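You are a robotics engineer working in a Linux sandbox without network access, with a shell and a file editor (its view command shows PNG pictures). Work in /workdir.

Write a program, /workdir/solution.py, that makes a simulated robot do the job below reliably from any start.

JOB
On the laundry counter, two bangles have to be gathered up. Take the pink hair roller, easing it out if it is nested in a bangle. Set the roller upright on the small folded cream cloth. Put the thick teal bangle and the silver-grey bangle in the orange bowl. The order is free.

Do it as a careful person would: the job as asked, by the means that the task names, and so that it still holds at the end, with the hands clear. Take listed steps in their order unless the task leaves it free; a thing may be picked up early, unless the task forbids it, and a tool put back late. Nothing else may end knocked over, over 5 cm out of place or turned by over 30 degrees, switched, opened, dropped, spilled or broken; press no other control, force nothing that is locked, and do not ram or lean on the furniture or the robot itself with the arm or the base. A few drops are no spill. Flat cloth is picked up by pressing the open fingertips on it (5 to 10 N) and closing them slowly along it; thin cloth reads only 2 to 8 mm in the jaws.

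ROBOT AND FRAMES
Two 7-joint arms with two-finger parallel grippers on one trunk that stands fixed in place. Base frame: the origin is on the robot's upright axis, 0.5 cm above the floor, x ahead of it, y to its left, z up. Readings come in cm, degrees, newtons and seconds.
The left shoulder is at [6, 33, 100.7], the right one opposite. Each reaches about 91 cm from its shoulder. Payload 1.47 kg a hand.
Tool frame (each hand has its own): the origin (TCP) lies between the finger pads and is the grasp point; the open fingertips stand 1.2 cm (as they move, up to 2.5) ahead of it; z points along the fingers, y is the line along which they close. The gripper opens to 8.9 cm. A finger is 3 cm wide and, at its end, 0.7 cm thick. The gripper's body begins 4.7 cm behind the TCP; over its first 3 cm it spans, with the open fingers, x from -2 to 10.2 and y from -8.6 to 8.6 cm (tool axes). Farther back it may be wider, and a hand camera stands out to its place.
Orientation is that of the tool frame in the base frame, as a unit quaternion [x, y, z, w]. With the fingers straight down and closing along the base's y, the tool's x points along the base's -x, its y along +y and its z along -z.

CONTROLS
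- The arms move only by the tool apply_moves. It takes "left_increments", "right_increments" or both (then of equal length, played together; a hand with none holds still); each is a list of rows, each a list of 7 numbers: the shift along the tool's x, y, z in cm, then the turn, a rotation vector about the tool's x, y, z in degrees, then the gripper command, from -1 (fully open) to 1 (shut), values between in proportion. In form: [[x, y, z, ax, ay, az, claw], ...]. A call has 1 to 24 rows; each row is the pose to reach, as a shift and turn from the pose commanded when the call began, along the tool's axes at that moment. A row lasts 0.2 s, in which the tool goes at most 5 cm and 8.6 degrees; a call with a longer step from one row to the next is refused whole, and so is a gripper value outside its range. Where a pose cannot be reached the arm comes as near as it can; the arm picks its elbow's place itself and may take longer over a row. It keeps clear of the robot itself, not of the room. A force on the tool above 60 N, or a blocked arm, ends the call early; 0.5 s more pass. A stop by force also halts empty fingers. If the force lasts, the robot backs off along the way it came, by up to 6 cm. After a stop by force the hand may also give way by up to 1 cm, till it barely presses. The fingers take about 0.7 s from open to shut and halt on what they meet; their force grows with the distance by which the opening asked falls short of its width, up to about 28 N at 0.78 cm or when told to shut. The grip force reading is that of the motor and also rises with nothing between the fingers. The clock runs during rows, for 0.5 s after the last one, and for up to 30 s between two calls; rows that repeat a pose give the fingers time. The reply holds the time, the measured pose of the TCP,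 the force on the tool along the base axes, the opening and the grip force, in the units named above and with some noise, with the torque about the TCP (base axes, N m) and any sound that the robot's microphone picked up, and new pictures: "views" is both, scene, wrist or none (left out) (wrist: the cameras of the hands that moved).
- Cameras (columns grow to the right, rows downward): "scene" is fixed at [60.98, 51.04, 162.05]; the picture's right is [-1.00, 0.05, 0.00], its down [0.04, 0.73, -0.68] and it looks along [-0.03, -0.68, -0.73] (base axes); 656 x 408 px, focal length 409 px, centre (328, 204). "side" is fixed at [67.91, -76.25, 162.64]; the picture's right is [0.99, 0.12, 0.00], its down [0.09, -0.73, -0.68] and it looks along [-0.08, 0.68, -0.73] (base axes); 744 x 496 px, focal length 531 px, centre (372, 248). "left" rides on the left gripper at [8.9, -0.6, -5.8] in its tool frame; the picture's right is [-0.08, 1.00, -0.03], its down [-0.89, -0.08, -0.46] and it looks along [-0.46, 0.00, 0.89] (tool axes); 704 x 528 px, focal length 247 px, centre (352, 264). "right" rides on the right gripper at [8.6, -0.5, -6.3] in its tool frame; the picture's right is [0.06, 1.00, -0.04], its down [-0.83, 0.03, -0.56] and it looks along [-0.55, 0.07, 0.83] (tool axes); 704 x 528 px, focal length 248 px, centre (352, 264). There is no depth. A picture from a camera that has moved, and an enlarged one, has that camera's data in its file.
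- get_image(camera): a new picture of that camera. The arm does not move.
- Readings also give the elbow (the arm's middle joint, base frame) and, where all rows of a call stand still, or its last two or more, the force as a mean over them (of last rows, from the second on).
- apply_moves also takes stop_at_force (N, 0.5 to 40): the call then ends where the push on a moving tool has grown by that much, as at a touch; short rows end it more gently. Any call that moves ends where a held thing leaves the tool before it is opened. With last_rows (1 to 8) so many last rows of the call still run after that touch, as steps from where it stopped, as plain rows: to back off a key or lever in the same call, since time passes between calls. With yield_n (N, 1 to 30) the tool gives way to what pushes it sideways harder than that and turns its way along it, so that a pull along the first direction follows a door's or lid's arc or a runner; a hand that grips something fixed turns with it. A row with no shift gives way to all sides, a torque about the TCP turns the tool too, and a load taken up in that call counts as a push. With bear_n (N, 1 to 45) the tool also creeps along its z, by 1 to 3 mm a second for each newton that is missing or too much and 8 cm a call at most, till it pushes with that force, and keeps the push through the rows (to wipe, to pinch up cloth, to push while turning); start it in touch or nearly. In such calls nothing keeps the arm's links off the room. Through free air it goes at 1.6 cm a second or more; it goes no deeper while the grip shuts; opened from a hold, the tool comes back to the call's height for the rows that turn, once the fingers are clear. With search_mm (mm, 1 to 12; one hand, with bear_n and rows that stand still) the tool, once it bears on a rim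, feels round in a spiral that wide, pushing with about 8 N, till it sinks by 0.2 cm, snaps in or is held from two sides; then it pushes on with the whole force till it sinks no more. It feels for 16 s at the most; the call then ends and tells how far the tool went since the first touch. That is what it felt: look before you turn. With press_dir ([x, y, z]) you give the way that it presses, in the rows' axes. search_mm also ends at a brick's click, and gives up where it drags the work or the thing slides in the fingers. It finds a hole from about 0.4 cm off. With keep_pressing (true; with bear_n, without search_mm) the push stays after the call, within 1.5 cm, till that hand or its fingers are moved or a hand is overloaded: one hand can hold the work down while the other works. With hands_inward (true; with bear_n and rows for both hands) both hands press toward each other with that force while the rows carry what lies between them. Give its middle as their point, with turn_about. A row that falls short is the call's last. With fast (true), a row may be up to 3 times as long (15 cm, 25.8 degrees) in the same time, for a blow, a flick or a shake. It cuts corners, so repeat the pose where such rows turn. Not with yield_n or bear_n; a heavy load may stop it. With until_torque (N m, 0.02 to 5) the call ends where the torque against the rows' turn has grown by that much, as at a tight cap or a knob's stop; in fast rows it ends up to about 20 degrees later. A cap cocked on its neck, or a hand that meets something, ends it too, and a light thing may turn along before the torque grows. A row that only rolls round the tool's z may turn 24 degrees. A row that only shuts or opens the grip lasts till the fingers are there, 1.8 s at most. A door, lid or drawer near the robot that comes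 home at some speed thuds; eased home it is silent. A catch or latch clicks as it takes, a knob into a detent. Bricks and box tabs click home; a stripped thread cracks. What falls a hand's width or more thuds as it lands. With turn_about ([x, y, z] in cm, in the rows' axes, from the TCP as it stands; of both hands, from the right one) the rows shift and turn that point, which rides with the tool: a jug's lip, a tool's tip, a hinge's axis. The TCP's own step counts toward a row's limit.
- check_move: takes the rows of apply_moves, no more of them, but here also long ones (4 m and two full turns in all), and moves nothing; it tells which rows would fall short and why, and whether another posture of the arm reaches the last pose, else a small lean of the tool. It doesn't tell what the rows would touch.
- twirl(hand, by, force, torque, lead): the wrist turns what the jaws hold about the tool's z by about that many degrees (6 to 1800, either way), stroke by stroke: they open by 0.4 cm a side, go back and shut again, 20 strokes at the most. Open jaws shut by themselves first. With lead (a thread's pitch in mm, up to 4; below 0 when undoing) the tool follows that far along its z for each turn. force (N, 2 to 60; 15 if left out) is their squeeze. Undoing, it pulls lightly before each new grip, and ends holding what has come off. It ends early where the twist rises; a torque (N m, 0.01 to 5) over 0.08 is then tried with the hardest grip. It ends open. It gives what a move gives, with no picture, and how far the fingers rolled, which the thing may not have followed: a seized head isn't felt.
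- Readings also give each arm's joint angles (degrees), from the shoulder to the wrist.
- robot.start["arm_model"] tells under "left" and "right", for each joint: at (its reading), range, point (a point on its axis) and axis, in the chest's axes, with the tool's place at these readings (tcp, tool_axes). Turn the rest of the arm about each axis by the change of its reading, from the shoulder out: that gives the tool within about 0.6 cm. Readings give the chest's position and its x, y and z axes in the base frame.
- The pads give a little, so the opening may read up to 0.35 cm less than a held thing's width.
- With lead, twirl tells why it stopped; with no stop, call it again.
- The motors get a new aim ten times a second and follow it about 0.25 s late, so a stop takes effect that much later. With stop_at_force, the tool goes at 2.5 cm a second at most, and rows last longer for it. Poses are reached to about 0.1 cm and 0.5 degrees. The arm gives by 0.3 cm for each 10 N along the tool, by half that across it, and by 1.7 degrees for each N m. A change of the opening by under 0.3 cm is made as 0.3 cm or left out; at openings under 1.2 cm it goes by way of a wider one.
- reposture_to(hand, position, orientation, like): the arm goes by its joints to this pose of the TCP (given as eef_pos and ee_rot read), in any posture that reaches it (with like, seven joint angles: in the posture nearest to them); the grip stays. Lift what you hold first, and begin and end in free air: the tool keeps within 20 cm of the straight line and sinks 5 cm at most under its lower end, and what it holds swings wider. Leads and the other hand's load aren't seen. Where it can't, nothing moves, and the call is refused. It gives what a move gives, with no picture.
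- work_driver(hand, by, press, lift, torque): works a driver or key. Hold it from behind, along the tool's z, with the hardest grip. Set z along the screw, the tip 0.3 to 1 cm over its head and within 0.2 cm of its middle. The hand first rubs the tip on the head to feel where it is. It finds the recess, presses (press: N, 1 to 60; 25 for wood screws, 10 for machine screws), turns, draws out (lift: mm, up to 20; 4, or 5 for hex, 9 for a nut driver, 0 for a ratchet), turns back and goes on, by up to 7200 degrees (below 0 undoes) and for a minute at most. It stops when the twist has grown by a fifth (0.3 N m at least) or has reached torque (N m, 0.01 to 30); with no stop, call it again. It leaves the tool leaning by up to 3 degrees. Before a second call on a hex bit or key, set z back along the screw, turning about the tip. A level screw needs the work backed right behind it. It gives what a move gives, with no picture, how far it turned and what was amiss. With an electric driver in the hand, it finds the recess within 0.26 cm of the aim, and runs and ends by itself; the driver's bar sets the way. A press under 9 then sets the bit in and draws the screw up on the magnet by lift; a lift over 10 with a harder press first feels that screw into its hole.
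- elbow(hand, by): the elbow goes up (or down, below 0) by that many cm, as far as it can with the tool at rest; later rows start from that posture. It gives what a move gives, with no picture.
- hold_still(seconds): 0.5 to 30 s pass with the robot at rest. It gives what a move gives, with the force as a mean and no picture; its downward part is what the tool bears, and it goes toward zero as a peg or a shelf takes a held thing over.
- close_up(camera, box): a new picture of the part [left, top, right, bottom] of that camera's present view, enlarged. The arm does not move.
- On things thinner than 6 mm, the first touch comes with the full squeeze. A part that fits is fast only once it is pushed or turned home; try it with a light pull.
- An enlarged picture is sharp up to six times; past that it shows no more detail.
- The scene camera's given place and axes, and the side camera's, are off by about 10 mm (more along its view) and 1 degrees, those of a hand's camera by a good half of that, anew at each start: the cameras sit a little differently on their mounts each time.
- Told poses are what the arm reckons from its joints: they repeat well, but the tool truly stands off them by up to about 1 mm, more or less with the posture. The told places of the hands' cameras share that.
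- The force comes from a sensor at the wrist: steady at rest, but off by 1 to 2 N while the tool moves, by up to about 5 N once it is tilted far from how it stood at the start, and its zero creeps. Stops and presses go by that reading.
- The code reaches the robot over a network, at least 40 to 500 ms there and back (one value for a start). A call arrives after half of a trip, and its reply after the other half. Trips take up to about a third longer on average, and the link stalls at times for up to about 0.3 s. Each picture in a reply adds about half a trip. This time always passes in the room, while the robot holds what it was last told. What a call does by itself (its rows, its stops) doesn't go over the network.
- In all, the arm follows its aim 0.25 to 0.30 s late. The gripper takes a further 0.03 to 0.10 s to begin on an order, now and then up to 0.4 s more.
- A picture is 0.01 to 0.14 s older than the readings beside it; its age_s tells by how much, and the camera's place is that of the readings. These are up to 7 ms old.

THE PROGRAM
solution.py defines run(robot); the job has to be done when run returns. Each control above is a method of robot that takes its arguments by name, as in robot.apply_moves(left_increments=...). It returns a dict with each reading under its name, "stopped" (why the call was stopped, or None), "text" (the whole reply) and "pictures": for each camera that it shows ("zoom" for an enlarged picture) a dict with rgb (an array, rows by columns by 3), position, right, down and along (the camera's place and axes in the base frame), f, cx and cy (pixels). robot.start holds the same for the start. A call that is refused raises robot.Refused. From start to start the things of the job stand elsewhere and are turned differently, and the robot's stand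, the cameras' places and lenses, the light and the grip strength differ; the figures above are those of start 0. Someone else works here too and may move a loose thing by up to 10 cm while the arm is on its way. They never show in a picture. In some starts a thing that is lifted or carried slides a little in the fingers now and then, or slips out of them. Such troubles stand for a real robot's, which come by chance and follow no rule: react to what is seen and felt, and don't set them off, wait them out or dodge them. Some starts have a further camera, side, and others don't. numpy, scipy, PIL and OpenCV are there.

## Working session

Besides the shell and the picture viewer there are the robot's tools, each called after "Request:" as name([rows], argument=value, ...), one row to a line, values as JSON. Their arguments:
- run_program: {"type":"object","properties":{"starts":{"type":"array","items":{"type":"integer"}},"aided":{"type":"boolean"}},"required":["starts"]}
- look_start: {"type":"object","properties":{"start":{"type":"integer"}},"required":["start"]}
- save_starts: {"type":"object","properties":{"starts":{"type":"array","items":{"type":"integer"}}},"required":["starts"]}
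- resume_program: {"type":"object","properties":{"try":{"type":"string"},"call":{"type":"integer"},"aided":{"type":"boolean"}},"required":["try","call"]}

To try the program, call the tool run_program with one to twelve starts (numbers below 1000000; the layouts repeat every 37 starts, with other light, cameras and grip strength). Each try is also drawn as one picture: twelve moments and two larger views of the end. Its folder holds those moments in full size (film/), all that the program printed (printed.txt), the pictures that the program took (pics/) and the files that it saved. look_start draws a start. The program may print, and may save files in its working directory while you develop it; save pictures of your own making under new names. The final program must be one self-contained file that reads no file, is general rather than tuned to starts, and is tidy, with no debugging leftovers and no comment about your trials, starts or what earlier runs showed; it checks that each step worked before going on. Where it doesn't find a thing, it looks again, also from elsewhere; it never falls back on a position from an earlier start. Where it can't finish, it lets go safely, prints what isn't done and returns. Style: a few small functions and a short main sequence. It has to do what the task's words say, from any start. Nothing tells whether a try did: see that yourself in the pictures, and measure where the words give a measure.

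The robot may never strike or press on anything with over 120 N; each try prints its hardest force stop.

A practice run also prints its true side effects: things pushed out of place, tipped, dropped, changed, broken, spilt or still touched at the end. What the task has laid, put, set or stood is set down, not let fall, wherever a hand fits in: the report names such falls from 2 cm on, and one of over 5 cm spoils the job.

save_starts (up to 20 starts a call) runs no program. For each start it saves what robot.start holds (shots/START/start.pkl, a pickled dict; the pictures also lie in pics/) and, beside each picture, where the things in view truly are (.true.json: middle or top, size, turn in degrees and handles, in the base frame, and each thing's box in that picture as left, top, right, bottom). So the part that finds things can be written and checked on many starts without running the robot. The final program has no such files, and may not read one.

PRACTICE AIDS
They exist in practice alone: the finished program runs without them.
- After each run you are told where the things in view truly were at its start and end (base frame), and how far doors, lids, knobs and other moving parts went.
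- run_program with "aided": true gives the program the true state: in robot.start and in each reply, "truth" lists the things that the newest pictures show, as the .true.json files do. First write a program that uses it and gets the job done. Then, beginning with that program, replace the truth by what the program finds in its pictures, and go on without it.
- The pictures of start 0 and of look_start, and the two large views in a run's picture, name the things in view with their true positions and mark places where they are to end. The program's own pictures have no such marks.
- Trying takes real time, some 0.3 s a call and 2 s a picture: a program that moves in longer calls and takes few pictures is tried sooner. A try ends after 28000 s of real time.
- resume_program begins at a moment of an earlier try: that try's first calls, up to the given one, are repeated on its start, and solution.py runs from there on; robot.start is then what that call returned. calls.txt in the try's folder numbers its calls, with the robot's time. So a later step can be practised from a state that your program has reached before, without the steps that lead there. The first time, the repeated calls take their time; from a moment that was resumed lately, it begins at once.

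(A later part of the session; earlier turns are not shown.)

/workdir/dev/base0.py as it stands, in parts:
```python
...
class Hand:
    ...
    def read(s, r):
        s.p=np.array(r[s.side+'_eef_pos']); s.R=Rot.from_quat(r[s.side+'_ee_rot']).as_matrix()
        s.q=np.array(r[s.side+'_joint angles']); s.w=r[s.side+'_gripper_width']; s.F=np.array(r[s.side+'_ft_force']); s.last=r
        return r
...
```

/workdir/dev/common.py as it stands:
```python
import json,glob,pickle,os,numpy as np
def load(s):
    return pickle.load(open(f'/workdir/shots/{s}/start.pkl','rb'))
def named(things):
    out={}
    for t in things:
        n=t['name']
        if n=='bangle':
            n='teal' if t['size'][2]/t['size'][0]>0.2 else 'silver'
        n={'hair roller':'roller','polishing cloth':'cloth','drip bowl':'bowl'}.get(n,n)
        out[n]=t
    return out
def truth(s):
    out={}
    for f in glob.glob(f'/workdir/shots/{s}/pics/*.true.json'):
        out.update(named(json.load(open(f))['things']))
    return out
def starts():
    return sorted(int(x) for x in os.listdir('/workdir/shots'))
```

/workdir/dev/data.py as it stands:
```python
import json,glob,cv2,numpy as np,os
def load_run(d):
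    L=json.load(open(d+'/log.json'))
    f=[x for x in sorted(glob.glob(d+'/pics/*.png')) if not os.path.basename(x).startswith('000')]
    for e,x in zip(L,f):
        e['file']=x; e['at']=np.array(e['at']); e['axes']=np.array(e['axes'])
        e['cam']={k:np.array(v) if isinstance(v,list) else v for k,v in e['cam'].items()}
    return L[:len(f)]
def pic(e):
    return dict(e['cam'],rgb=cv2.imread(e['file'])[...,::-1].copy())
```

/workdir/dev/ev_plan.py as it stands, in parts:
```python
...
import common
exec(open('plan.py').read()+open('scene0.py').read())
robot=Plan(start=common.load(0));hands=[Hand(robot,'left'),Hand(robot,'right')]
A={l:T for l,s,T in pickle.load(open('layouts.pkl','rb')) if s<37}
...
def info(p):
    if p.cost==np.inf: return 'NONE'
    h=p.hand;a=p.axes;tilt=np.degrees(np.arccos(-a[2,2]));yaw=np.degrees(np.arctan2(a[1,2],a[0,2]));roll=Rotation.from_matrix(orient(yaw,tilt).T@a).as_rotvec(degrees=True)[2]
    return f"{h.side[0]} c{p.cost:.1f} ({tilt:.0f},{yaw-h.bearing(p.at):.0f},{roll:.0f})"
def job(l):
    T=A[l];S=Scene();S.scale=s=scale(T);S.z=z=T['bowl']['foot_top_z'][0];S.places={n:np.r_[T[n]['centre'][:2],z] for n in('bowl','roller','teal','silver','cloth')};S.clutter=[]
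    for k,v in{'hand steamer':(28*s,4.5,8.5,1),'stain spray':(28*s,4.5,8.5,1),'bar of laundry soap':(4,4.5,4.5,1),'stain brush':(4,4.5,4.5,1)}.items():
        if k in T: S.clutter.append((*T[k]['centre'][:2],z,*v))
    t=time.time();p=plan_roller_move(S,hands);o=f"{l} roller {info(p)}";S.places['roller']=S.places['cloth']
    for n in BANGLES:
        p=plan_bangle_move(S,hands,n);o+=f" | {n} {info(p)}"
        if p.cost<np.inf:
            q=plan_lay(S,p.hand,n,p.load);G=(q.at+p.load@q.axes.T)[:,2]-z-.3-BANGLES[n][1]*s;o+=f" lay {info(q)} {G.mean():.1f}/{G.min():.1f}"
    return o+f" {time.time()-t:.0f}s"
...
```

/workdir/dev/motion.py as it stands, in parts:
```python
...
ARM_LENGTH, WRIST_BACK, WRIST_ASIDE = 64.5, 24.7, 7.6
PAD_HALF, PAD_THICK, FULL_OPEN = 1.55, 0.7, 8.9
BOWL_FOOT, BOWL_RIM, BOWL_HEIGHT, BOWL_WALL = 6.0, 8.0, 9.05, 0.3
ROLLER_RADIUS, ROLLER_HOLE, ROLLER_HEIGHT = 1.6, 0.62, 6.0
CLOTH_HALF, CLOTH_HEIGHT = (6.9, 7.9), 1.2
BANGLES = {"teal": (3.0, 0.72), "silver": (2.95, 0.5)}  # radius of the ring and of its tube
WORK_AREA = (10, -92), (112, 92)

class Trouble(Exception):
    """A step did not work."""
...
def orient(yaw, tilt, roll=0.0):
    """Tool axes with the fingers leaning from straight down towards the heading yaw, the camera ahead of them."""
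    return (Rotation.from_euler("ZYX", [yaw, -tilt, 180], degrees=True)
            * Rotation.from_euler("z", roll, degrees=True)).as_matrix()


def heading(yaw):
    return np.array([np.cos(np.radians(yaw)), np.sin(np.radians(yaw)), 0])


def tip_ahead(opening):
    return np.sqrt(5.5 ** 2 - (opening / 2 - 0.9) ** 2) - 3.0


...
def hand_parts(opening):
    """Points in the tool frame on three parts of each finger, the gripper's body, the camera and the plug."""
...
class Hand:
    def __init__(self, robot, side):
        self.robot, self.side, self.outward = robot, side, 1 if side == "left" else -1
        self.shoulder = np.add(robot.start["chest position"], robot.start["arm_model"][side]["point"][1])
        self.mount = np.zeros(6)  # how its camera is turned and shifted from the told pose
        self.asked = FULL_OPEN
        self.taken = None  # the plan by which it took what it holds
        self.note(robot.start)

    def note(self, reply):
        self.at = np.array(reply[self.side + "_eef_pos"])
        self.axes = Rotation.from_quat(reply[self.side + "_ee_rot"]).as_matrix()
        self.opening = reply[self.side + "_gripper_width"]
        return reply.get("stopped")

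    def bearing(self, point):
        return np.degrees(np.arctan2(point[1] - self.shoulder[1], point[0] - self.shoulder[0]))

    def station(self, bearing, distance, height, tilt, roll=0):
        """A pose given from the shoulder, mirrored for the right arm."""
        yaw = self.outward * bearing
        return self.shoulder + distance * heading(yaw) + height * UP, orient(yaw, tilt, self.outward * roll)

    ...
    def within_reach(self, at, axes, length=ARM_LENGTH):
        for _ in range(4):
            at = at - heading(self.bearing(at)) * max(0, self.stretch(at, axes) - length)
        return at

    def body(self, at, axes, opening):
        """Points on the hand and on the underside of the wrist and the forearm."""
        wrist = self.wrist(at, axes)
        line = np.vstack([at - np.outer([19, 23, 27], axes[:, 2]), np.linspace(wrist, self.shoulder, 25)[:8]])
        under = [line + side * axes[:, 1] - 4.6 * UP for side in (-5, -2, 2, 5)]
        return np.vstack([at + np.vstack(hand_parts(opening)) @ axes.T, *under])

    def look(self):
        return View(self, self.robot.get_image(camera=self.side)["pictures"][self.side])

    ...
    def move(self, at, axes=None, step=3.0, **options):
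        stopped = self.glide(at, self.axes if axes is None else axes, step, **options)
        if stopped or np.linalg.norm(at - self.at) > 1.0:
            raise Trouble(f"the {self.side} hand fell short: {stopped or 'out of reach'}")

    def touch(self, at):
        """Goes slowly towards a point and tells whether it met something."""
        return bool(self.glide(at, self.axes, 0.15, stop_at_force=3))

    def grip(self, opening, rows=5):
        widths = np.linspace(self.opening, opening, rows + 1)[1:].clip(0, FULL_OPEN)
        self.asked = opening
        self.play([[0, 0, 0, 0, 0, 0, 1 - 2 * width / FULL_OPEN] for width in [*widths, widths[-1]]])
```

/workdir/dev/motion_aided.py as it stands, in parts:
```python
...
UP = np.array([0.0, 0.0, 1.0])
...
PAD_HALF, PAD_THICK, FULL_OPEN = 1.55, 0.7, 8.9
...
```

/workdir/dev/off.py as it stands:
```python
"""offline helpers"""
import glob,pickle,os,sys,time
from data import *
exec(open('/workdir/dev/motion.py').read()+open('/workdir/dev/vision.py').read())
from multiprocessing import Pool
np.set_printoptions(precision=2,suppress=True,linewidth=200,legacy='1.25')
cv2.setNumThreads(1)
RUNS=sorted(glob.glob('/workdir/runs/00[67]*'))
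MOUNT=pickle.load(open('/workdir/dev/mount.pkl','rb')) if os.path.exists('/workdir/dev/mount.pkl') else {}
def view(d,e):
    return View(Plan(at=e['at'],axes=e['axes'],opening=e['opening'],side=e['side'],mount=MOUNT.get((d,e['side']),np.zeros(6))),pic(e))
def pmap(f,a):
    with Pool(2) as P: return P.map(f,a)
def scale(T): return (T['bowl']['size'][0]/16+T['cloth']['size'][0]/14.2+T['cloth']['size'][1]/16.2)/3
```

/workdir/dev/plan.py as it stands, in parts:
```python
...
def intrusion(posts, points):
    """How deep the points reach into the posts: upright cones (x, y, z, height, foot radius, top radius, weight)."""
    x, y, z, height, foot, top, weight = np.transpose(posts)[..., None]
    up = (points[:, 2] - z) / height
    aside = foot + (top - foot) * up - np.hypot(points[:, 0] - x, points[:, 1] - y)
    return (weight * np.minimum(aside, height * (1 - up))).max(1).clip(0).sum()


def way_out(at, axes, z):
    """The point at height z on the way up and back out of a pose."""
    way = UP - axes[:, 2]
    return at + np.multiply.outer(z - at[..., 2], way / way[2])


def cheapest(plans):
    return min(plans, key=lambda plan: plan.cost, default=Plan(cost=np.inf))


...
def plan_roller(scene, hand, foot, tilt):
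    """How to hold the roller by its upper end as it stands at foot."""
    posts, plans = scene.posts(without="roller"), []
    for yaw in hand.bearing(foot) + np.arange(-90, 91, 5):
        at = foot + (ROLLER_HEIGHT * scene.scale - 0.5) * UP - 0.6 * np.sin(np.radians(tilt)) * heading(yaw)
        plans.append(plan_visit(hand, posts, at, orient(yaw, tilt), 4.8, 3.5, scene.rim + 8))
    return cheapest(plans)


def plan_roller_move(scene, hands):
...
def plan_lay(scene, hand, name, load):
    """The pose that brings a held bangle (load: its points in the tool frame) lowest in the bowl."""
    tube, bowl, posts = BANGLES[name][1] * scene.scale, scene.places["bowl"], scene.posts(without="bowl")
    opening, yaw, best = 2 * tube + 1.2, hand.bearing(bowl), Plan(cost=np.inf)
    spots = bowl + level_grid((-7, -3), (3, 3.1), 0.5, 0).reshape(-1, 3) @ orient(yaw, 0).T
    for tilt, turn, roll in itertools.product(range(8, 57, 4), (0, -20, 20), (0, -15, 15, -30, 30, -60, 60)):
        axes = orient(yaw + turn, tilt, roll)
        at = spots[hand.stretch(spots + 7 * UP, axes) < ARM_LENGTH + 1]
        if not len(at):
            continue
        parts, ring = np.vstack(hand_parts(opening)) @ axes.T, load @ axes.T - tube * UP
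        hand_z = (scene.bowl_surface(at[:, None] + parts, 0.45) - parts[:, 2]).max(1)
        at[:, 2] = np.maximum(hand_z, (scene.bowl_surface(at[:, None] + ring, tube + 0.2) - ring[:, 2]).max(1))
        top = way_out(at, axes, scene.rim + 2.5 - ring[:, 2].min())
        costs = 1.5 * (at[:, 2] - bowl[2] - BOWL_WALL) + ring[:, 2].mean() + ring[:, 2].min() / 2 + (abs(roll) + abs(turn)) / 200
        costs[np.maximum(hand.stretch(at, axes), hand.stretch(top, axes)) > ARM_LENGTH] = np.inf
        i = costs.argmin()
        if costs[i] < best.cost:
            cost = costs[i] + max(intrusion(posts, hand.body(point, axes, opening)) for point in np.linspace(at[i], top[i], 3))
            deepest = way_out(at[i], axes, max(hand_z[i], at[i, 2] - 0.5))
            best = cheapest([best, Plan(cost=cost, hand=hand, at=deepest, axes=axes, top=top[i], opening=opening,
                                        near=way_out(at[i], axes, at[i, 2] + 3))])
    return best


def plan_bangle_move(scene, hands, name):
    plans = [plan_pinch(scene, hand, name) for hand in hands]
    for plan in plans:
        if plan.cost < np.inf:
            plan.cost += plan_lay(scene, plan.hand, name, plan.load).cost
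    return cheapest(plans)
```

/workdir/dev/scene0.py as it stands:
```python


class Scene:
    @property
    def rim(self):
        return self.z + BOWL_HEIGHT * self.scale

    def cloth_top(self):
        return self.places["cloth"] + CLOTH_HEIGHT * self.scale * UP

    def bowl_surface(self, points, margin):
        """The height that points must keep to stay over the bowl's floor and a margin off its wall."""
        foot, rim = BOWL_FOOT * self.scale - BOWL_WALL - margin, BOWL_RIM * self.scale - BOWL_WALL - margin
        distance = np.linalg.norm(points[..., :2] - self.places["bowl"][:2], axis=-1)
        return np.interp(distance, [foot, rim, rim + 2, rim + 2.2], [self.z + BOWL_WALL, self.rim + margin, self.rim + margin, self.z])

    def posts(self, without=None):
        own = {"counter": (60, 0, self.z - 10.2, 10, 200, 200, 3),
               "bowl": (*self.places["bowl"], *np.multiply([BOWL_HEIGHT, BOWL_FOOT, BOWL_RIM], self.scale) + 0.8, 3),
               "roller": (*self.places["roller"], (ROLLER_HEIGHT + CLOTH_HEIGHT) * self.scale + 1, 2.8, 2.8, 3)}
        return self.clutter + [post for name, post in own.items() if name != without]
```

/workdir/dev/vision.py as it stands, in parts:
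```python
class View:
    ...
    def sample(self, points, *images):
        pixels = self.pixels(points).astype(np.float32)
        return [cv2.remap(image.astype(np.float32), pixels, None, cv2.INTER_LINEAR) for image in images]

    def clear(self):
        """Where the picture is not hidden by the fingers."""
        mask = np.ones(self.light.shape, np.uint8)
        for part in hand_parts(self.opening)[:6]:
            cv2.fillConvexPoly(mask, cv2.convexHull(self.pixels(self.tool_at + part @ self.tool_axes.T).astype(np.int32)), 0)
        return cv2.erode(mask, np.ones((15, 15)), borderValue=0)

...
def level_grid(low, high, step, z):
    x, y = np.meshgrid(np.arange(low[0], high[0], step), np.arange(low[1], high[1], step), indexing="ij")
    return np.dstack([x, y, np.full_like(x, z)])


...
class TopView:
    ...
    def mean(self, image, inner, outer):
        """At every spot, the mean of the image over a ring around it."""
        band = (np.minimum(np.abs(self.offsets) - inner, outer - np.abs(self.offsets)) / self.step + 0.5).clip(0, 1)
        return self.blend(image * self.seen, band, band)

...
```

```bash
cd /workdir/dev; cat > t.py <<'P'
from ev_plan import *
src=open('plan.py').read().replace("(0, -15, 15, -30, 30, -60, 60)","(0,-15,15,-30,30,-45,45,-60,60,-75,75,-90,90)").replace("range(8, 57, 4)","range(32,68,3)")
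exec(src)
def job(l):
    T=A[l];S=Scene();S.scale=s=scale(T);S.z=z=T['bowl']['foot_top_z'][0];S.places={n:np.r_[T[n]['centre'][:2],z] for n in('bowl','roller','teal','silver','cloth')};S.clutter=[]
    h=min(hands,key=lambda h:np.linalg.norm(h.shoulder-S.places['bowl']));o=f'{l} s{s:.2f} '
    for tilt in(0,30,40,50,58):
        radius,tube=np.multiply(BANGLES['teal'],s);axes=orient(0,tilt);slope=np.tan(np.radians(max(tilt,13)))
        at=(radius-.1)*axes[:,1]-heading(0)*tube*(1/slope-slope)/2-axes@[-PAD_HALF,0,2.5]
        load=(tube*UP+radius*np.array([heading(a) for a in range(0,360,24)])-at)@axes
        q=plan_lay(S,h,'teal',load);G=(q.at+load@q.axes.T)[:,2]-z-.3-tube;o+=f" | {tilt}: {info(q)} {G.mean():.1f}/{G.min():.1f}"
    return o
for o in pmap(job,[6,22,23,34,12,28]): print(o)
P
OMP_NUM_THREADS=1 OPENBLAS_NUM_THREADS=1 python3 t.py
```

```text
6 s0.94  | 0: r c5.0 (47,1,-15) 4.0/1.9 | 30: r c4.5 (47,1,-15) 3.3/2.4 | 40: r c4.6 (47,1,-15) 3.2/2.6 | 50: r c4.6 (47,1,-15) 3.2/2.6 | 58: r c4.6 (47,1,-15) 3.3/2.5
22 s0.95  | 0: r c6.0 (41,1,-15) 4.6/2.7 | 30: r c5.6 (41,1,-15) 3.9/3.2 | 40: r c5.6 (41,1,-15) 3.8/3.4 | 50: r c5.5 (41,1,-15) 3.8/3.2 | 58: r c5.4 (41,1,-15) 3.9/2.9
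23 s0.97  | 0: l c4.9 (44,1,-15) 3.9/1.8 | 30: l c4.4 (44,1,-15) 3.2/2.3 | 40: l c4.4 (44,1,-15) 3.1/2.6 | 50: l c4.4 (44,1,-15) 3.1/2.5 | 58: l c4.3 (44,1,-15) 3.1/2.3
34 s1.05  | 0: r c5.6 (53,-0,-90) 4.3/1.8 | 30: r c5.2 (53,-0,-90) 4.1/1.4 | 40: r c5.2 (53,-0,-90) 4.1/1.3 | 50: r c5.2 (47,2,-30) 3.8/2.6 | 58: r c5.2 (44,-18,-15) 3.7/2.7
12 s0.94  | 0: r c2.2 (35,1,-30) 1.9/0.3 | 30: r c1.7 (35,1,-30) 1.3/0.5 | 40: r c1.6 (35,1,-30) 1.3/0.4 | 50: r c1.5 (35,1,-30) 1.3/0.1 | 58: r c1.6 (35,1,-30) 1.4/-0.1
28 s1.08  | 0: l c2.5 (41,-1,-75) 2.0/-0.1 | 30: l c1.9 (38,-0,-45) 1.6/0.2 | 40: l c2.3 (41,-1,-60) 1.7/-0.2 | 50: l c2.5 (38,-0,-60) 2.1/-0.1 | 58: l c2.2 (41,-0,-45) 1.9/-0.1
```

```bash
cd /workdir/dev; cat > t.py <<'P'
from off import *
for d in RUNS[::4]:
    L=load_run(d);z=L[9]['truth']['bowl']['foot_top_z'][0];c=np.array(L[9]['truth']['silver']['centre']);o=[]
    for e in L:
        if e['side']=='right' and e['tag'] in('survey','silver','teal','bowl','roller','cloth','end'):
            v=view(d,e);g=level_grid(c-1,c+1,.3,z);r=v.sample(g,*v.rgb.transpose(2,0,1),v.clear(),v.red,v.blue)
            if r[3].min()>.9:
                m=np.log(np.mean(r[:3],(1,2))+8);o.append(f"{e['tag'][:3]} {100*(m[0]-m[1]):.0f},{100*(m[2]-m[1]):.0f}({100*r[4].mean():.0f},{100*r[5].mean():.0f})")
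    print(d[14:],*o)
P
python3 t.py; sed -n 1,45p vision.py
```

```text
006_start1 sur 7,-19(0,-1) sur 7,-19(0,-1) sur 8,-22(1,-5) sur 7,-18(-0,-1) tea 7,-23(-0,-6) sil 7,-17(-1,1) end 9,-21(1,-3)
006_start34 sur 3,-23(1,0) sur 4,-26(2,-1) sil 2,-23(0,1)
006_start6 sur 14,-19(0,-6) sur 14,-20(5,-9) sur 14,-20(0,-3) rol 14,-20(-0,-0) tea 12,-18(-2,1) sil 14,-18(-0,0)
007_start1013 sur 9,-16(2,-2) sur 9,-15(2,0) sur 10,-19(5,-7) tea 85,-87(77,-72) bow 8,-16(0,0) sil 8,-14(-0,2) bow 8,-15(-0,1) end 9,-19(1,-3)
007_start1024 sur 7,-16(6,-7) sur 7,-16(3,-2) sur 6,-14(4,-6) sur 7,-16(3,-2) bow 4,-13(-1,1) sil 7,-15(1,-0) bow 6,-14(-0,0) end 3,-13(-3,1)
007_start1030 sur 1,-19(0,-1) sur 1,-19(6,-7) sur 1,-20(1,-6) tea 1,-19(-1,0) sil 1,-18(-0,0)


class View:
    """A picture from a hand's camera, as brightness and colour relative to the room's pale surfaces."""

    def __init__(self, hand, picture):
        self.hand, self.rgb, self.focal = hand, np.asarray(picture["rgb"], np.uint8), picture["f"]
        self.centre = np.array([picture["cx"], picture["cy"]]) - 0.5
        self.told = np.array(picture["position"]), np.c_[picture["right"], picture["down"], picture["along"]]
        red, green, blue = np.log(self.rgb.astype(np.float32) + 8).transpose(2, 0, 1)
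        self.light = (red + green + blue) / 3
        pale = (self.light > np.median(self.light)) & (red - blue < 0.9)
        self.red, self.blue = (tint - np.median(np.append(tint[pale], 0)) for tint in (red - green, blue - green))
        self.tool_at, self.tool_axes, self.opening = hand.at, hand.axes, hand.opening

    def pose(self, mount=None):
        mount = self.hand.mount if mount is None else mount
        at, axes = self.told
        return at + axes @ mount[3:], axes @ Rotation.from_rotvec(mount[:3], degrees=True).as_matrix()

    def pixels(self, points, mount=None):
        at, axes = self.pose(mount)
        local = (points - at) @ axes
        return local[..., :2] / np.maximum(local[..., 2:], 0.1) * self.focal + self.centre

    def rays(self, pixels):
        return np.c_[(pixels - self.centre) / self.focal, np.ones(len(pixels))]

    def sample(self, points, *images):
        pixels = self.pixels(points).astype(np.float32)
        return [cv2.remap(image.astype(np.float32), pixels, None, cv2.INTER_LINEAR) for image in images]

    def clear(self):
        """Where the picture is not hidden by the fingers."""
        mask = np.ones(self.light.shape, np.uint8)
        for part in hand_parts(self.opening)[:6]:
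            cv2.fillConvexPoly(mask, cv2.convexHull(self.pixels(self.tool_at + part @ self.tool_axes.T).astype(np.int32)), 0)
        return cv2.erode(mask, np.ones((15, 15)), borderValue=0)

    def orange(self):
        return (self.red > 0.2) & (self.red - self.blue > 0.42)


def matched_rays(views):
    """For each two views, the rays of the spots that look alike in both."""
```

```bash
cd /workdir/dev; cp vision.py vision_old.py; cat > vision.py <<'P'


# ---------------------------------------------------------------- the cameras

class View:
    """A picture from a hand's camera, as brightness and as how much redder and bluer it is than the counter."""

    def __init__(self, hand, picture):
        self.hand, self.tool_at, self.tool_axes, self.opening = hand, hand.at, hand.axes, hand.opening
        self.rgb, self.focal = np.ascontiguousarray(picture["rgb"], np.uint8), picture["f"]
        self.centre = np.array([picture["cx"], picture["cy"]]) - 0.5
        self.told = np.array(picture["position"]), np.c_[picture["right"], picture["down"], picture["along"]]
        red, green, blue = np.log(self.rgb.astype(np.float32) + 8).transpose(2, 0, 1)
        self.light = (red + green + blue) / 3
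        self.red, self.blue = red - green - hand.tint[0], blue - green - hand.tint[1]

    def pose(self, mount=None):
        mount = self.hand.mount if mount is None else mount
        at, axes = self.told
        return at + axes @ mount[3:], axes @ Rotation.from_rotvec(mount[:3], degrees=True).as_matrix()

    def pixels(self, points, mount=None):
        at, axes = self.pose(mount)
        local = (points - at) @ axes
        return local[..., :2] / np.maximum(local[..., 2:], 0.1) * self.focal + self.centre

    def rays(self, pixels):
        return np.c_[(pixels - self.centre) / self.focal, np.ones(len(pixels))]

    def sample(self, grid, *images):
        pixels = self.pixels(grid).astype(np.float32)
        return np.array([cv2.remap(image.astype(np.float32), pixels, None, cv2.INTER_LINEAR) for image in images])

    def clear(self):
        """Where the picture is not hidden by the fingers."""
        mask = np.ones(self.light.shape, np.uint8)
        for part in hand_parts(self.opening)[:6]:
            corners = self.pixels(self.tool_at + part @ self.tool_axes.T).astype(np.int32)
            cv2.fillConvexPoly(mask, cv2.convexHull(corners), 0)
        return cv2.erode(mask, np.ones((7, 7)), borderValue=0) > 0

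    def orange(self):
        return ndimage.binary_opening((self.red > 0.2) & (self.red - self.blue > 0.4), iterations=2)


def balance_colours(views, grid):
    """Makes the usual colour on the grid the zero of one camera's colours."""
    red, blue, clear = np.hstack([view.sample(grid, view.red, view.blue, view.clear()) for view in views])
    if (clear > 0.99).sum() > 500:
        tint = np.median([red[clear > 0.99], blue[clear > 0.99]], axis=1)
        views[0].hand.tint += tint
        for view in views:
            view.red, view.blue = view.red - tint[0], view.blue - tint[1]


def matched_rays(views):
    """For each two views, the rays of the spots that look alike in both."""
    sift = cv2.SIFT_create(contrastThreshold=0.008, enable_precise_upscale=True)
    spots, pairs = [], []
    for view in views:
        keys, looks = sift.detectAndCompute(cv2.cvtColor(view.rgb, cv2.COLOR_RGB2GRAY), view.clear().astype(np.uint8))
        if len(keys) > 2:
            spots.append((view, view.rays(cv2.KeyPoint_convert(keys)), np.sqrt(looks / looks.sum(1, keepdims=True))))
    for (one, rays_1, looks_1), (two, rays_2, looks_2) in itertools.combinations(spots, 2):
        same = [a for a, b in cv2.BFMatcher().knnMatch(looks_1, looks_2, k=2) if a.distance < 0.8 * b.distance]
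        pairs.append((one, two, rays_1[[m.queryIdx for m in same]], rays_2[[m.trainIdx for m in same]]))
    return pairs


def ray_misses(mount, one, two, rays_1, rays_2):
    """By how many pixels matched rays of two views fail to meet."""
    (at_1, axes_1), (at_2, axes_2) = one.pose(mount), two.pose(mount)
    lines_1 = np.cross(at_2 - at_1, rays_2 @ axes_2.T) @ axes_1
    lines_2 = np.cross(at_2 - at_1, rays_1 @ axes_1.T) @ axes_2
    return one.focal * (lines_1 * rays_1).sum(1) / np.linalg.norm(np.c_[lines_1[:, :2], lines_2[:, :2]], axis=1)


def finger_outline(opening):
    """Points in the tool frame on those fingertip edges that the hand's camera sees against the room."""
    lines = [((-1.5, 0.04, -2.2), (-1.5, 0.04, -0.6)), ((-1, 0.04, -0.1), (1, 0.04, -0.1)),
             ((1.5, 0.35, -0.13), (1.5, 0.55, -0.13)), ((1.5, 0.77, -0.9), (1.5, 0.77, -0.4))]
    side = np.vstack([np.linspace(*ends, 3) for ends in lines]) + [0, opening / 2, tip_ahead(opening)]
    return np.vstack([side, side * [1, -1, 1]])


def calibrate(views):
    """The turn and shift of a camera on its mount that make its views agree and put the fingers where they show."""
    pairs, first = matched_rays(views), views[0]
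    brightest = np.max([view.rgb.mean(2) for view in views], axis=0)
    dark = brightest < 0.55 * np.median(brightest)
    to_outline = ndimage.distance_transform_edt(~dark) - ndimage.distance_transform_edt(dark) + dark - 0.5
    outline = first.tool_at + finger_outline(first.opening) @ first.tool_axes.T

    def finger_misses(mount):
        pixels = first.pixels(outline, mount).T[::-1]
        return np.r_[ndimage.map_coordinates(to_outline, pixels, order=1, mode="nearest"), 0.3 * mount]

    def misses(mount):
        return np.concatenate([finger_misses(mount)] + [ray_misses(mount, *pair) for pair in pairs])

    best = least_squares(finger_misses, np.zeros(6), loss="soft_l1").x
    for gate in (10, 4, 2):
        near = np.abs(misses(best)) < gate
        best = least_squares(lambda mount: misses(mount)[near], best, loss="cauchy", f_scale=gate / 4).x
    return best


# ---------------------------------------------------------------- finding things

def level_grid(low, high, step, z):
    x, y = np.meshgrid(np.arange(low[0], high[0], step), np.arange(low[1], high[1], step), indexing="ij")
    return np.dstack([x, y, np.full(x.shape, float(z))])


def level_distance(points, place):
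    return np.hypot(points[..., 0] - place[0], points[..., 1] - place[1])


def votes(views, masks, grid, heights):
    """For each height over the grid, the share of the views in which that point lies on their mask."""
    images = [(mask & view.clear(), view.clear()) for view, mask in zip(views, masks)]
    counts = np.array([sum(view.sample(grid + height * UP, *pair) for view, pair in zip(views, images))
                       for height in heights])
    return counts[:, 0] / np.maximum(counts[:, 1], 2.5)


def bowl_outline(view, inside):
    """Rays (origin and direction) along the convex outline of the orange patch that covers most of a grid."""
    patches, _ = ndimage.label(view.orange())
    hits = ndimage.map_coordinates(patches, view.pixels(inside).T[::-1], order=0)
    if not hits.any():
        return np.empty((0, 6))
    patch = (patches == np.bincount(hits[hits > 0]).argmax()).astype(np.uint8)
    hull = cv2.polylines(np.zeros_like(patch), [cv2.convexHull(cv2.findNonZero(patch))], True, 1, 5)
    border = ndimage.binary_dilation(patch) & ~ndimage.binary_erosion(patch) & (hull > 0) & view.clear()
    at, axes = view.pose()
    return np.c_[np.tile(at, (border.sum(), 1)), view.rays(np.argwhere(border)[:, ::-1]) @ axes.T]


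def fit_bowl(views, guess, free):
    """Fits the first few of the bowl's (x, y, foot height, scale) to its outlines; also gives the share that fits."""
    inside = level_grid(guess - 8, guess + 8, 1, guess[2] + 5)
    rays = np.vstack([bowl_outline(view, inside) for view in views])
    up = np.linspace(0, 1, 25)[:, None]

    def misses(values):
        x, y, z, scale = *values, *guess[free:]
        along = (z + up * BOWL_HEIGHT * scale - rays[:, 2]) / rays[:, 5]
        aside = np.hypot(rays[:, 0] + along * rays[:, 3] - x, rays[:, 1] + along * rays[:, 4] - y)
        return (aside - scale * (BOWL_FOOT + up * (BOWL_RIM - BOWL_FOOT))).min(0)

    if len(rays) < 300:
        return guess, 0
    best = guess[:free]
    for slack in (5, 1, 0.15):
        best = least_squares(misses, best, loss="cauchy", f_scale=slack).x
    return np.r_[best, guess[free:]], np.mean(np.abs(misses(best)) < 0.4)


def find_bowl(views):
    grid, heights = level_grid(*WORK_AREA, 2, 0), np.arange(72, 114, 2)
    share = ndimage.uniform_filter(votes(views, [view.orange() for view in views], grid, heights) ** 2, 5, mode="constant")
    level, row, column = np.unravel_index(share.argmax(), share.shape)
    return fit_bowl(views, np.r_[grid[row, column, :2], heights[level] - 5, 1], 4)


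def find_clutter(views, bowl):
    """Posts for the other things on the counter: the tall green and teal ones, and the low coloured ones."""
    grid, posts = level_grid(*WORK_AREA, 1, bowl[2]), []
    tall = votes(views, [(view.red < -0.2) & (view.blue < 0.35) for view in views], grid, [9])[0] > 0.7
    low = votes(views, [np.hypot(view.red, view.blue) > 0.25 for view in views], grid, [2])[0] > 0.7
    low = ndimage.binary_opening(low & (level_distance(grid, bowl) > 10), np.ones((3, 3)))
    for mask, shape in ((tall, (30, 5, 10, 1)), (low, (4, 4.5, 4.5, 1))):
        patches, count = ndimage.label(mask)
        cells = [grid[patches == label] for label in range(1, count + 1)]
        posts += [(*patch.mean(0), *shape) for patch in cells if 5 <= len(patch) < 150]
    return posts


class TopView:
    """A level plane as the views show it, nearer views counting more: its colours and the direction of its edges."""

    def __init__(self, views, low, high, step, z, past_bowl=True):
        self.grid, self.step = level_grid(low, high, step, z), step
        total, weights = 0, 1e-9
        for view in views:
            usable = view.clear() & ~(past_bowl & ndimage.binary_opening(view.orange(), iterations=8))
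            light, red, blue, usable = view.sample(self.grid, view.light, view.red, view.blue, usable)
            along, across = np.gradient(cv2.GaussianBlur(light, (0, 0), 0.8), step)
            edges = (along + 1j * across) ** 2 / (along ** 2 + across ** 2 + 0.12 ** 2)
            nearness = 50 / np.linalg.norm(self.grid - view.pose()[0], axis=2)
            weight = (ndimage.minimum_filter(usable, 5) > 0.99) * nearness ** 4
            total, weights = total + weight * np.array([light, red, blue, edges]), weights + weight
        self.light, self.red, self.blue = (total[:3] / weights).real
        self.edges, self.seen = total[3] / weights, 1.0 * (weights > 1e-6)
        span = np.arange(-int(7 / step), int(7 / step) + 1) * step
        self.offsets = span[:, None] + 1j * span

    def blend(self, image, kernel, band):
        real, imaginary, seen = (cv2.filter2D(a, -1, b, borderType=cv2.BORDER_CONSTANT)
                                 for a, b in ((image.real, kernel.real), (image.imag, kernel.imag), (self.seen, band)))
        return (real + imaginary) / np.maximum(seen, 0.75 * band.sum())

    def mean(self, image, inner, outer):
        """At every spot, the mean of the image over a ring around it."""
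        band = (np.minimum(np.abs(self.offsets) - inner, outer - np.abs(self.offsets)) / self.step + 0.5).clip(0, 1)
        return self.blend(image * self.seen, band, band)

    def stripe(self, image, inner, outer):
        """At every spot, by how much a ring around it stands out from both its sides."""
        sides = self.mean(image, inner - 0.6, inner) + self.mean(image, outer, outer + 0.6)
        return self.mean(image, inner, outer) - sides / 2

    def outline(self, distance, width, part=1):
        """At every spot, how well the edges run along a line, given by each offset's distance from that line."""
        along, across = np.gradient(distance, self.step)
        band = np.exp(-(distance / width) ** 2) * part
        return self.blend(self.edges, band * (along + 1j * across) ** 2, band)

    def circle(self, radius, width):
        return self.outline(np.abs(self.offsets) - radius, width)

    def peak(self, score):
        best = self.grid[np.unravel_index(score.argmax(), score.shape)]
        weight = (score - 0.93 * score.max()).clip(0) * (level_distance(self.grid, best) < 1) + 1e-15
        return np.average(self.grid.reshape(-1, 3), axis=0, weights=weight.ravel())


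def teal_score(top, scale):
    radius, tube = np.multiply(BANGLES["teal"], scale)
    teal = (-top.red / 0.3).clip(0, 1) * (np.abs(top.blue - 0.1) < 0.25)
    return top.stripe(teal, radius - tube, radius + tube) + 0.3 * top.circle(radius, 0.9)


def silver_score(top, scale):
    radius, tube = np.multiply(BANGLES["silver"], scale)
    ring = radius - tube, radius + tube
    coloured = top.mean((np.hypot(top.red, top.blue) / 0.15 - 1).clip(0, 1), *ring)
    grey = top.stripe((top.blue - top.red).clip(-0.15, 0.2), *ring)
    bright = top.stripe(top.light, *ring).clip(-0.2, 0.2)
    return (top.circle(radius, 0.7) + 3 * grey + 0.3 * bright) * (1 - coloured)


def roller_score(top, scale):
    pink = top.mean(((top.red + top.blue) / 0.1).clip(0, 1), 0.7 * scale, 1.5 * scale)
    return (top.circle(ROLLER_RADIUS * scale, 0.2) + top.circle(ROLLER_HOLE * scale, 0.2)) * (0.3 + 0.3 * pink)


def cloth_score(top, scale):
    turns = np.exp(1j * np.radians(np.arange(0, 180, 6)))
    lines = [top.outline((top.offsets / turn).real, 0.35, np.abs(top.offsets) < 5.5 * scale).clip(0.02) for turn in turns]

    def facing(index, half):
        shift = turns[index] * half * scale / top.step
        return np.prod([np.roll(lines[index], (round(s.real), round(s.imag)), (0, 1)) for s in (shift, -shift)], axis=0)

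    sides = [facing(i, CLOTH_HALF[0]) * facing(i - len(turns) // 2, CLOTH_HALF[1]) for i in range(len(turns))]
    plain = top.mean((np.hypot(top.red, top.blue + 0.05) < 0.11) * (1 - np.abs(top.edges) ** 2), 2.5, 6 * scale)
    return 1.3 * np.max(sides, axis=0) ** 0.25 * (plain / 0.3 - 1.3).clip(0, 1)


# For each thing, the height at which it shows best and how well a spot matches it.
LOOKS = {"roller": (ROLLER_HEIGHT, roller_score), "cloth": (0.9, cloth_score),
         "teal": (BANGLES["teal"][1], teal_score), "silver": (BANGLES["silver"][1], silver_score)}
P
python3 - <<'P'
s=open('scene0.py').read()
s=s.replace('''class Scene:
''','''class Scene:
    """What the cameras have shown. A thing's place is the middle of its foot."""

    def __init__(self, hands):
        self.hands, self.places, self.clutter, self.mistaken = hands, {}, [], []
        self.z = self.scale = None
        self.stale, self.surveys = True, 0

    def learn(self, views):
        """Finds everything anew in both hands' views of the whole counter."""
        cameras = [[view for view in views if view.hand is hand] for hand in self.hands]
        for own in cameras:
            own[0].hand.mount = calibrate(own)
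            balance_colours(own, level_grid((50, -60), (95, 60), 1, own[0].hand.shoulder[2] - 12))
        bowl, fit = find_bowl(views)
        if fit < 0.5 or not 0.8 < bowl[3] < 1.2:
            raise Trouble("the bowl was not found")
        self.places["bowl"], self.z, self.scale = bowl[:3], bowl[2], bowl[3]
        for own in cameras:
            balance_colours(own, level_grid(bowl - 26, bowl + [12, 26, 0, 0], 1, self.z))
        self.clutter = find_clutter(views, bowl)
        for name in LOOKS:
            self.places[name] = self.search(name, views, *WORK_AREA, 0.25, self.z, self.mistaken)[0]
        self.stale = False

    def search(self, name, views, low, high, step, z, mistaken=()):
        """The likeliest place of a thing that stands at height z in an area, and its score."""
        height, rate = LOOKS[name]
        top = TopView(views, low, high, step, z + height * self.scale)
        score = rate(top, self.scale)
        for place, radius in [((0, 0), 40), (self.places["bowl"], 7)] + [(at, 3) for n, at in mistaken if n == name]:
            score[level_distance(top.grid, place) < radius] *= 0.3
        return np.r_[top.peak(score)[:2], z], score.max()

    def spot(self, name, view):
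        """Looks for a thing around its known place; if it shows, updates that place and returns True."""
        old = self.places[name]
        if name == "bowl":
            place, fit = fit_bowl([view], np.r_[old, self.scale], 2)
            found = fit > 0.75
        else:
            reach, step = (24, 0.25) if name == "cloth" else (17, 0.125)
            on_cloth = name == "roller" and level_distance(old, self.places["cloth"]) < 7 * self.scale
            place, score = self.search(name, [view], old - reach, old + reach, step, self.cloth_top()[2] if on_cloth else self.z)
            found = score > 0.52
        if found:
            self.places[name] = place[:3]
        return found

    def in_bowl(self, name, view):
        """Whether a view into the bowl shows the bangle: teal as a ring that is not red, silver as a thin bright one."""
        bowl, (radius, tube) = self.places["bowl"], np.multiply(BANGLES[name], self.scale)
        for height in (0.7, 2, 3.3):
            top = TopView([view], bowl - 10, bowl + 10, 0.2, self.z + height, past_bowl=False)
            shine = (ndimage.white_tophat(top.light, 8) / 0.25 - 0.3).clip(0, 1) * (top.red > 0)
            share = top.mean(shine if name == "silver" else 2.0 * (top.red < 0.1), radius - 0.8 * tube, radius + 0.6 * tube)
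            if share[level_distance(top.grid, bowl) < 5].max() > 0.66:
                return True
        return False

    def roller_on_cloth(self):
        return level_distance(self.places["roller"], self.places["cloth"]) < 4 * self.scale

''')
s=s.replace('''        own = {"counter"''','''        if self.z is None:
            return []
        own = {"counter"''')
open('scene.py','w').write(s)
s=open('plan.py').read()
s=s.replace("np.transpose(posts)[..., None]","np.reshape(posts, (-1, 7)).T[..., None]")
s=s.replace("range(8, 57, 4), (0, -20, 20), (0, -15, 15, -30, 30, -60, 60)","range(20, 57, 3), (0, -20, 20), range(-60, 61, 15)").replace("scene.rim + 8","scene.rim + 9")
open('plan.py','w').write(s)
P
cat > task.py <<'P'


# ---------------------------------------------------------------- getting about

PARKED = 65, 36, 22, 10  # bearing, distance and height from the shoulder, and the fingers' tilt and roll
LOOKOUTS = (42, 37, 24, 30, 0), (14, 48, 25, 56, 10), (5, 46, 20, 25, 55), (-12, 52, 26, 60, 0), (-30, 50, 22, 38, -25)


def unfold(hands):
    """Brings both arms out to the sides with their elbows up, the outer one first."""
    for hand in sorted(hands, key=lambda hand: -hand.outward * hand.at[1]):
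        at, axes = hand.station(*PARKED)
        hand.note(hand.robot.reposture_to(hand=hand.side, position=at.tolist(), like=[-65, 0, 0, 70, 0, 100, 0],
                                          orientation=Rotation.from_matrix(axes).as_quat().tolist()))


def route(scene, hand, at, axes, limit):
    """The way to a pose that first draws the hand in to a distance from the shoulder, and what it costs."""
    def drawn_in(point):
        return point - heading(hand.bearing(point)) * max(0, level_distance(point, hand.shoulder) - limit)

    poses = [(hand.at, hand.axes), (drawn_in(hand.at), hand.axes), (drawn_in(at), axes), (at, axes)]
    posts, worst = scene.posts(), 0
    for (start, start_axes), (end, end_axes) in zip(poses, poses[1:]):
        turn = Rotation.from_matrix(start_axes.T @ end_axes).as_rotvec()
        for part in np.linspace(0, 1, 20):
            pose = start + part * (end - start), start_axes @ Rotation.from_rotvec(part * turn).as_matrix()
            worst = max(worst, intrusion(posts, hand.body(*pose, hand.opening)))
    return Plan(cost=worst - limit / 200, poses=poses[1:])


def travel(scene, hand, at, axes):
    way = cheapest(route(scene, hand, at, axes, limit) for limit in (99, 76, 70, 64, 58, 52))
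    for point, turned in way.poses:
        if np.linalg.norm(point - hand.at) > 0.4 or np.abs(turned - hand.axes).max() > 0.02:
            hand.move(point, turned, 3 if hand.taken else 4.5)


def bring(scene, hand, at, axes):
    """Takes a hand to a pose over the counter, with the other one parked."""
    for other in scene.hands:
        if other is not hand:
            travel(scene, other, *other.station(*PARKED))
    travel(scene, hand, at, axes)


def survey(scene):
    """Looks over the counter with both hands, each time from somewhat other places."""
    views, turn = [], (0, 8, -8)[scene.surveys % 3]
    scene.surveys += 1
    for hand in scene.hands:
        hand.asked = FULL_OPEN
        for bearing, *rest in LOOKOUTS:
            bring(scene, hand, *hand.station(bearing + turn, *rest))
            views.append(hand.look())
    scene.learn(views)


def overlook(scene, name, back=10):
    """A view of a thing from above and before it, by the hand that holds something or else by the nearer one."""
    place = scene.places[name]
    hand = min(scene.hands, key=lambda hand: (not hand.taken, level_distance(place, hand.shoulder) > 92, level_distance(place, hand.at)))
    distance, yaw = level_distance(place, hand.shoulder), hand.bearing(place)
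    back = min(back, distance - 34)
    axes = orient(yaw, np.clip(25 + 2 * back, 15, 55))
    bring(scene, hand, hand.within_reach(np.r_[place[:2], scene.rim + 11] - back * heading(yaw), axes), axes)
    return hand.look()


def relocate(scene, name, view):
    """Finds a thing near its known place, in this view or in one from further back."""
    if not scene.spot(name, view) and not scene.spot(name, overlook(scene, name, 17)):
        scene.mistaken.append((name, scene.places[name]))
        scene.stale = True
        raise Trouble(f"the {NAMES[name]} is not where it was seen")


def approach(scene, name, planner):
    """Brings a hand over a thing, planning anew until the thing shows where the plan has it."""
    for _ in range(5):
        plan, planned = planner(), scene.places[name]
        if plan.cost > 14:
            relocate(scene, name, overlook(scene, name))
            if level_distance(scene.places[name], planned) < 1:
                break
            continue
        bring(scene, plan.hand, plan.top, plan.axes)
        relocate(scene, name, plan.hand.look())
        shift = scene.places[name] - planned
        if np.linalg.norm(shift) < 0.4:
            plan.at, plan.near = plan.at + shift, plan.near + shift
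            bring(scene, plan.hand, plan.top, plan.axes)
            return plan
    raise Trouble(f"there is no clear way to the {NAMES[name]}")


# ---------------------------------------------------------------- the job

def take(scene, name, planner):
    """Picks a thing up, unless a hand already holds it, and returns that hand."""
    for hand in scene.hands:
        if hand.taken:
            return hand
    plan = approach(scene, name, planner)
    hand, place = plan.hand, scene.places[name]
    hand.grip(plan.opening, 2)
    hand.move(plan.near, stop_at_force=5)
    if not scene.spot(name, hand.look()) or level_distance(scene.places[name], place) > 0.9:
        raise Trouble(f"the {NAMES[name]} has moved")
    if name == "roller":
        hand.move(plan.at, step=0.5, stop_at_force=4)
        width = 2 * ROLLER_RADIUS * scene.scale
    else:
        if not hand.touch(plan.at - 1.2 * UP) or hand.at[2] > plan.at[2] + 0.6:
            raise Trouble(f"the fingers did not meet the counter at the {NAMES[name]}")
        width = 2 * BANGLES[name][1] * scene.scale
    plan.at = hand.at
    hand.grip(0)
    if not width - 0.6 < hand.opening < width + 0.9:
        raise Trouble(f"the grip missed the {NAMES[name]}")
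    hand.taken = plan
    hand.move(plan.near, step=0.5)
    hand.move(plan.top, step=2)
    return hand


def set_down(hand, plan, slack):
    """Lowers what a hand holds till it touches or is slack under the plan's pose, lets go of it and leaves."""
    hand.move(plan.near, stop_at_force=4)
    if hand.opening < EMPTY:
        raise Trouble(f"the {hand.side} hand has lost its load")
    hand.touch(plan.at - slack * UP)
    hand.taken = None
    hand.grip(plan.opening)
    hand.move(plan.near, step=0.6)
    hand.move(plan.top, step=2)


def stand_roller(scene, name):
    if not scene.roller_on_cloth():
        hand = take(scene, name, lambda: plan_roller_move(scene, scene.hands))
        relocate(scene, "cloth", overlook(scene, "cloth"))
        plan = plan_roller(scene, hand, scene.cloth_top(), hand.taken.tilt)
        if plan.cost > 14:
            scene.stale = True
            raise Trouble("there is no clear way to the cloth")
        bring(scene, hand, plan.top, plan.axes)
        set_down(hand, plan, 1.5)
        scene.places[name] = scene.cloth_top()
    view = overlook(scene, "cloth")
    relocate(scene, "cloth", view)
    relocate(scene, name, view)
    if not scene.roller_on_cloth():
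        raise Trouble("the roller does not stand on the cloth")


def stow_bangle(scene, name):
    hand = take(scene, name, lambda: plan_bangle_move(scene, scene.hands, name))
    set_down(hand, approach(scene, "bowl", lambda: plan_lay(scene, hand, name, hand.taken.load)), 0)
    if not scene.in_bowl(name, hand.look()) and not scene.in_bowl(name, overlook(scene, "bowl", 7)):
        scene.stale = True
        raise Trouble(f"the {NAMES[name]} does not show in the bowl")


def back_off(scene):
    """After trouble: finds out whether a hand still holds its load, and raises it clear of the things."""
    for hand in scene.hands:
        if hand.taken:
            hand.grip(0)
            if hand.opening < EMPTY:
                hand.taken, scene.stale = None, True
        if not hand.taken and hand.asked == 0:
            hand.grip(hand.opening + 1.5)
        if scene.z is not None and hand.at[2] < scene.rim + 2:
            hand.move(hand.within_reach(hand.at + 2.5 * UP, hand.axes), step=0.6)
            hand.move(hand.within_reach(way_out(hand.at, hand.axes, scene.rim + 9), hand.axes), step=2)


def put_back(scene):
    for hand in scene.hands:
        if hand.taken:
            bring(scene, hand, hand.taken.top, hand.taken.axes)
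            set_down(hand, hand.taken, 0.3)


def persist(scene, step, name):
    """Tries a step until it has worked, a few times at most, and tells whether it has."""
    troubled = False
    for _ in range(6):
        try:
            if troubled:
                back_off(scene)
            if scene.stale:
                put_back(scene)
                survey(scene)
            step(scene, name)
            return True
        except (Trouble, scene.hands[0].robot.Refused) as trouble:
            print("Trouble:", trouble)
            troubled = True
    return False


def clear_hands(scene):
    try:
        back_off(scene)
        put_back(scene)
        for hand in scene.hands:
            travel(scene, hand, *hand.station(*PARKED))
    except (Trouble, scene.hands[0].robot.Refused) as trouble:
        print("The hands could not be parked:", trouble)


def run(robot):
    scene = Scene([Hand(robot, "left"), Hand(robot, "right")])
    unfold(scene.hands)
    done = {}
    for step, name in ((stand_roller, "roller"), (stow_bangle, "teal"), (stow_bangle, "silver"), (stand_roller, "roller")):
        done[name] = persist(scene, step, name)
        if not done[name]:
            clear_hands(scene)
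    clear_hands(scene)
    for name, worked in done.items():
        print(f"The {NAMES[name]} is {'in its place' if worked else 'NOT in its place'}.")
P
python3 - <<'P'
s=open('motion.py').read()
s=s.replace("        self.asked = FULL_OPEN\n","        self.tint = np.zeros(2)  # the counter's colour in that camera\n        self.asked = FULL_OPEN\n")
s=s.replace("PAD_HALF, PAD_THICK, FULL_OPEN = 1.55, 0.7, 8.9","PAD_HALF, PAD_THICK, FULL_OPEN, EMPTY = 1.55, 0.7, 8.9, 0.35")
s=s.replace("WORK_AREA =",'NAMES = {"roller": "hair roller", "cloth": "cloth", "bowl": "bowl", "teal": "teal bangle", "silver": "silver bangle"}\nWORK_AREA =')
open('motion.py','w').write(s)
P
cat > dbg.py <<'P'


# ---- dev-only tracing
import json, sys, time, traceback
LOG, TRUE, LAST, TR = [], {}, {}, open('trace.txt', 'w', buffering=1)
np.set_printoptions(suppress=True, precision=2, linewidth=200, legacy='1.25')
def tr(*a): print(*a, file=TR)
def named(things):
    out = {}
    for t in things:
        n = t['name']
        if n == 'bangle': n = 'teal' if t['size'][2] / t['size'][0] > 0.2 else 'silver'
        out[{'hair roller': 'roller', 'polishing cloth': 'cloth', 'drip bowl': 'bowl'}.get(n, n)] = t
    return out
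def where(): return '/'.join(f.name for f in traceback.extract_stack() if f.name in ('survey', 'take', 'approach', 'set_down', 'overlook', 'back_off', 'put_back', 'touch', 'grip', 'travel', 'clear_hands'))
def wrap(owner, name):
    def deco(f):
        if owner is None: old = globals()[name]; globals()[name] = lambda *a, **k: f(old, *a, **k)
        else: old = getattr(owner, name); setattr(owner, name, lambda *a, **k: f(old, *a, **k))
    return deco
@wrap(Hand, 'note')
def _(old, self, reply):
    r = old(self, reply); s = self.side
    tr("   ", s[0], "t", reply["time"], where(), self.at, "w", self.opening, "F", reply[s + "_ft_force"], "q", np.round(reply[s + "_joint angles"]).astype(int), (r or "")[:130], {k: v for k, v in reply.items() if not k.startswith(("left", "right", "chest", "t", "pictures", "stopped", "arm_model"))} or "")
    T = named(reply.get('truth', [])); TRUE.update(T)
    for k, t in T.items():
        if 'tilt' not in t or 'socks' in k or 'caps' in k or 'pod' in k or k == 'flannel': continue
        c = np.array(t['centre']); rel = (c - self.at) @ self.axes
        if k in LAST and np.linalg.norm(c - LAST[k][0]) > .25 and np.linalg.norm(rel - LAST[k][1]) > .25:
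            tr('      moved', k, LAST[k][0], '->', c, 'tilt', t['tilt'], 'in tool', LAST[k][1].round(1), '->', rel.round(1))
        LAST[k] = c, rel
    return r
@wrap(Hand, 'look')
def _(old, hand):
    r = hand.robot.get_image(camera=hand.side); TRUE.update(named(r.get('truth', [])))
    p = dict(r['pictures'][hand.side]); p.pop('rgb')
    LOG.append(dict(tag=where(), side=hand.side, at=hand.at.tolist(), axes=hand.axes.tolist(), opening=hand.opening, truth=dict(TRUE), mount=hand.mount.tolist(), tint=hand.tint.tolist(), uses=[], cam={k: np.asarray(v).tolist() for k, v in p.items()}))
    return View(hand, r['pictures'][hand.side])
def err(name, p): return (np.array(p[:2]) - TRUE[name]['centre'][:2]) if name in TRUE else ''
@wrap(Scene, 'search')
def _(old, self, name, views, *a):
    p, q = old(self, name, views, *a); tr('  search', name, len(views), where(), p, 'score %.2f' % q, 'err', err(name, p)); LOG[-1]['uses'].append(name); return p, q
@wrap(None, 'fit_bowl')
def _(old, views, *a):
    p, q = old(views, *a); tr('  search bowl', len(views), where(), p, 'score %.2f' % q, 'err', err('bowl', p), TRUE.get('bowl', {}).get('foot_top_z')); LOG[-1]['uses'].append('bowl'); return p, q
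@wrap(Scene, 'in_bowl')
def _(old, self, name, view):
    r = old(self, name, view); tr('  in_bowl', name, r); LOG[-1]['uses'].append('in_' + name); return r
@wrap(Scene, 'learn')
def _(old, self, views):
    t = time.process_time(); old(self, views); tr('  learn %.1fs' % (time.process_time() - t), [(round(c[0]), round(c[1]), c[3]) for c in self.clutter], [h.mount for h in self.hands])
    for e in LOG[-len(views):]:
        h = self.hands[e['side'] == 'right']; e['mount'], e['tint'], e['z'], e['scale'], e['clutter'] = h.mount.tolist(), h.tint.tolist(), self.z, self.scale, self.clutter
@wrap(None, 'approach')
def _(old, scene, name, planner):
    p = old(scene, name, planner); a = p.axes; tilt = np.degrees(np.arccos(-a[2, 2])); yaw = np.degrees(np.arctan2(a[1, 2], a[0, 2]))
    tr('  plan', name, p.hand.side, 'cost %.1f tilt %.0f turn %.0f roll %.0f' % (p.cost, tilt, yaw - p.hand.bearing(p.at), Rotation.from_matrix(orient(yaw, tilt).T @ a).as_rotvec(degrees=True)[2]), p.at); return p
@wrap(Trouble, '__init__')
def _(old, self, text): old(self, text); tr('  TROUBLE', text)
@wrap(None, 'run')
def _(old, robot):
    try: old(robot)
    finally: json.dump(LOG, open('log.json', 'w'))
P
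cat > build.sh <<'P'
cd /workdir/dev; cat motion.py vision.py scene.py plan.py task.py $* > ../solution.py; python3 -m pyflakes ../solution.py 2>/dev/null; python3 -m py_compile ../solution.py; wc -l ../solution.py
P
sh build.sh dbg.py
```

```text
877 ../solution.py
```

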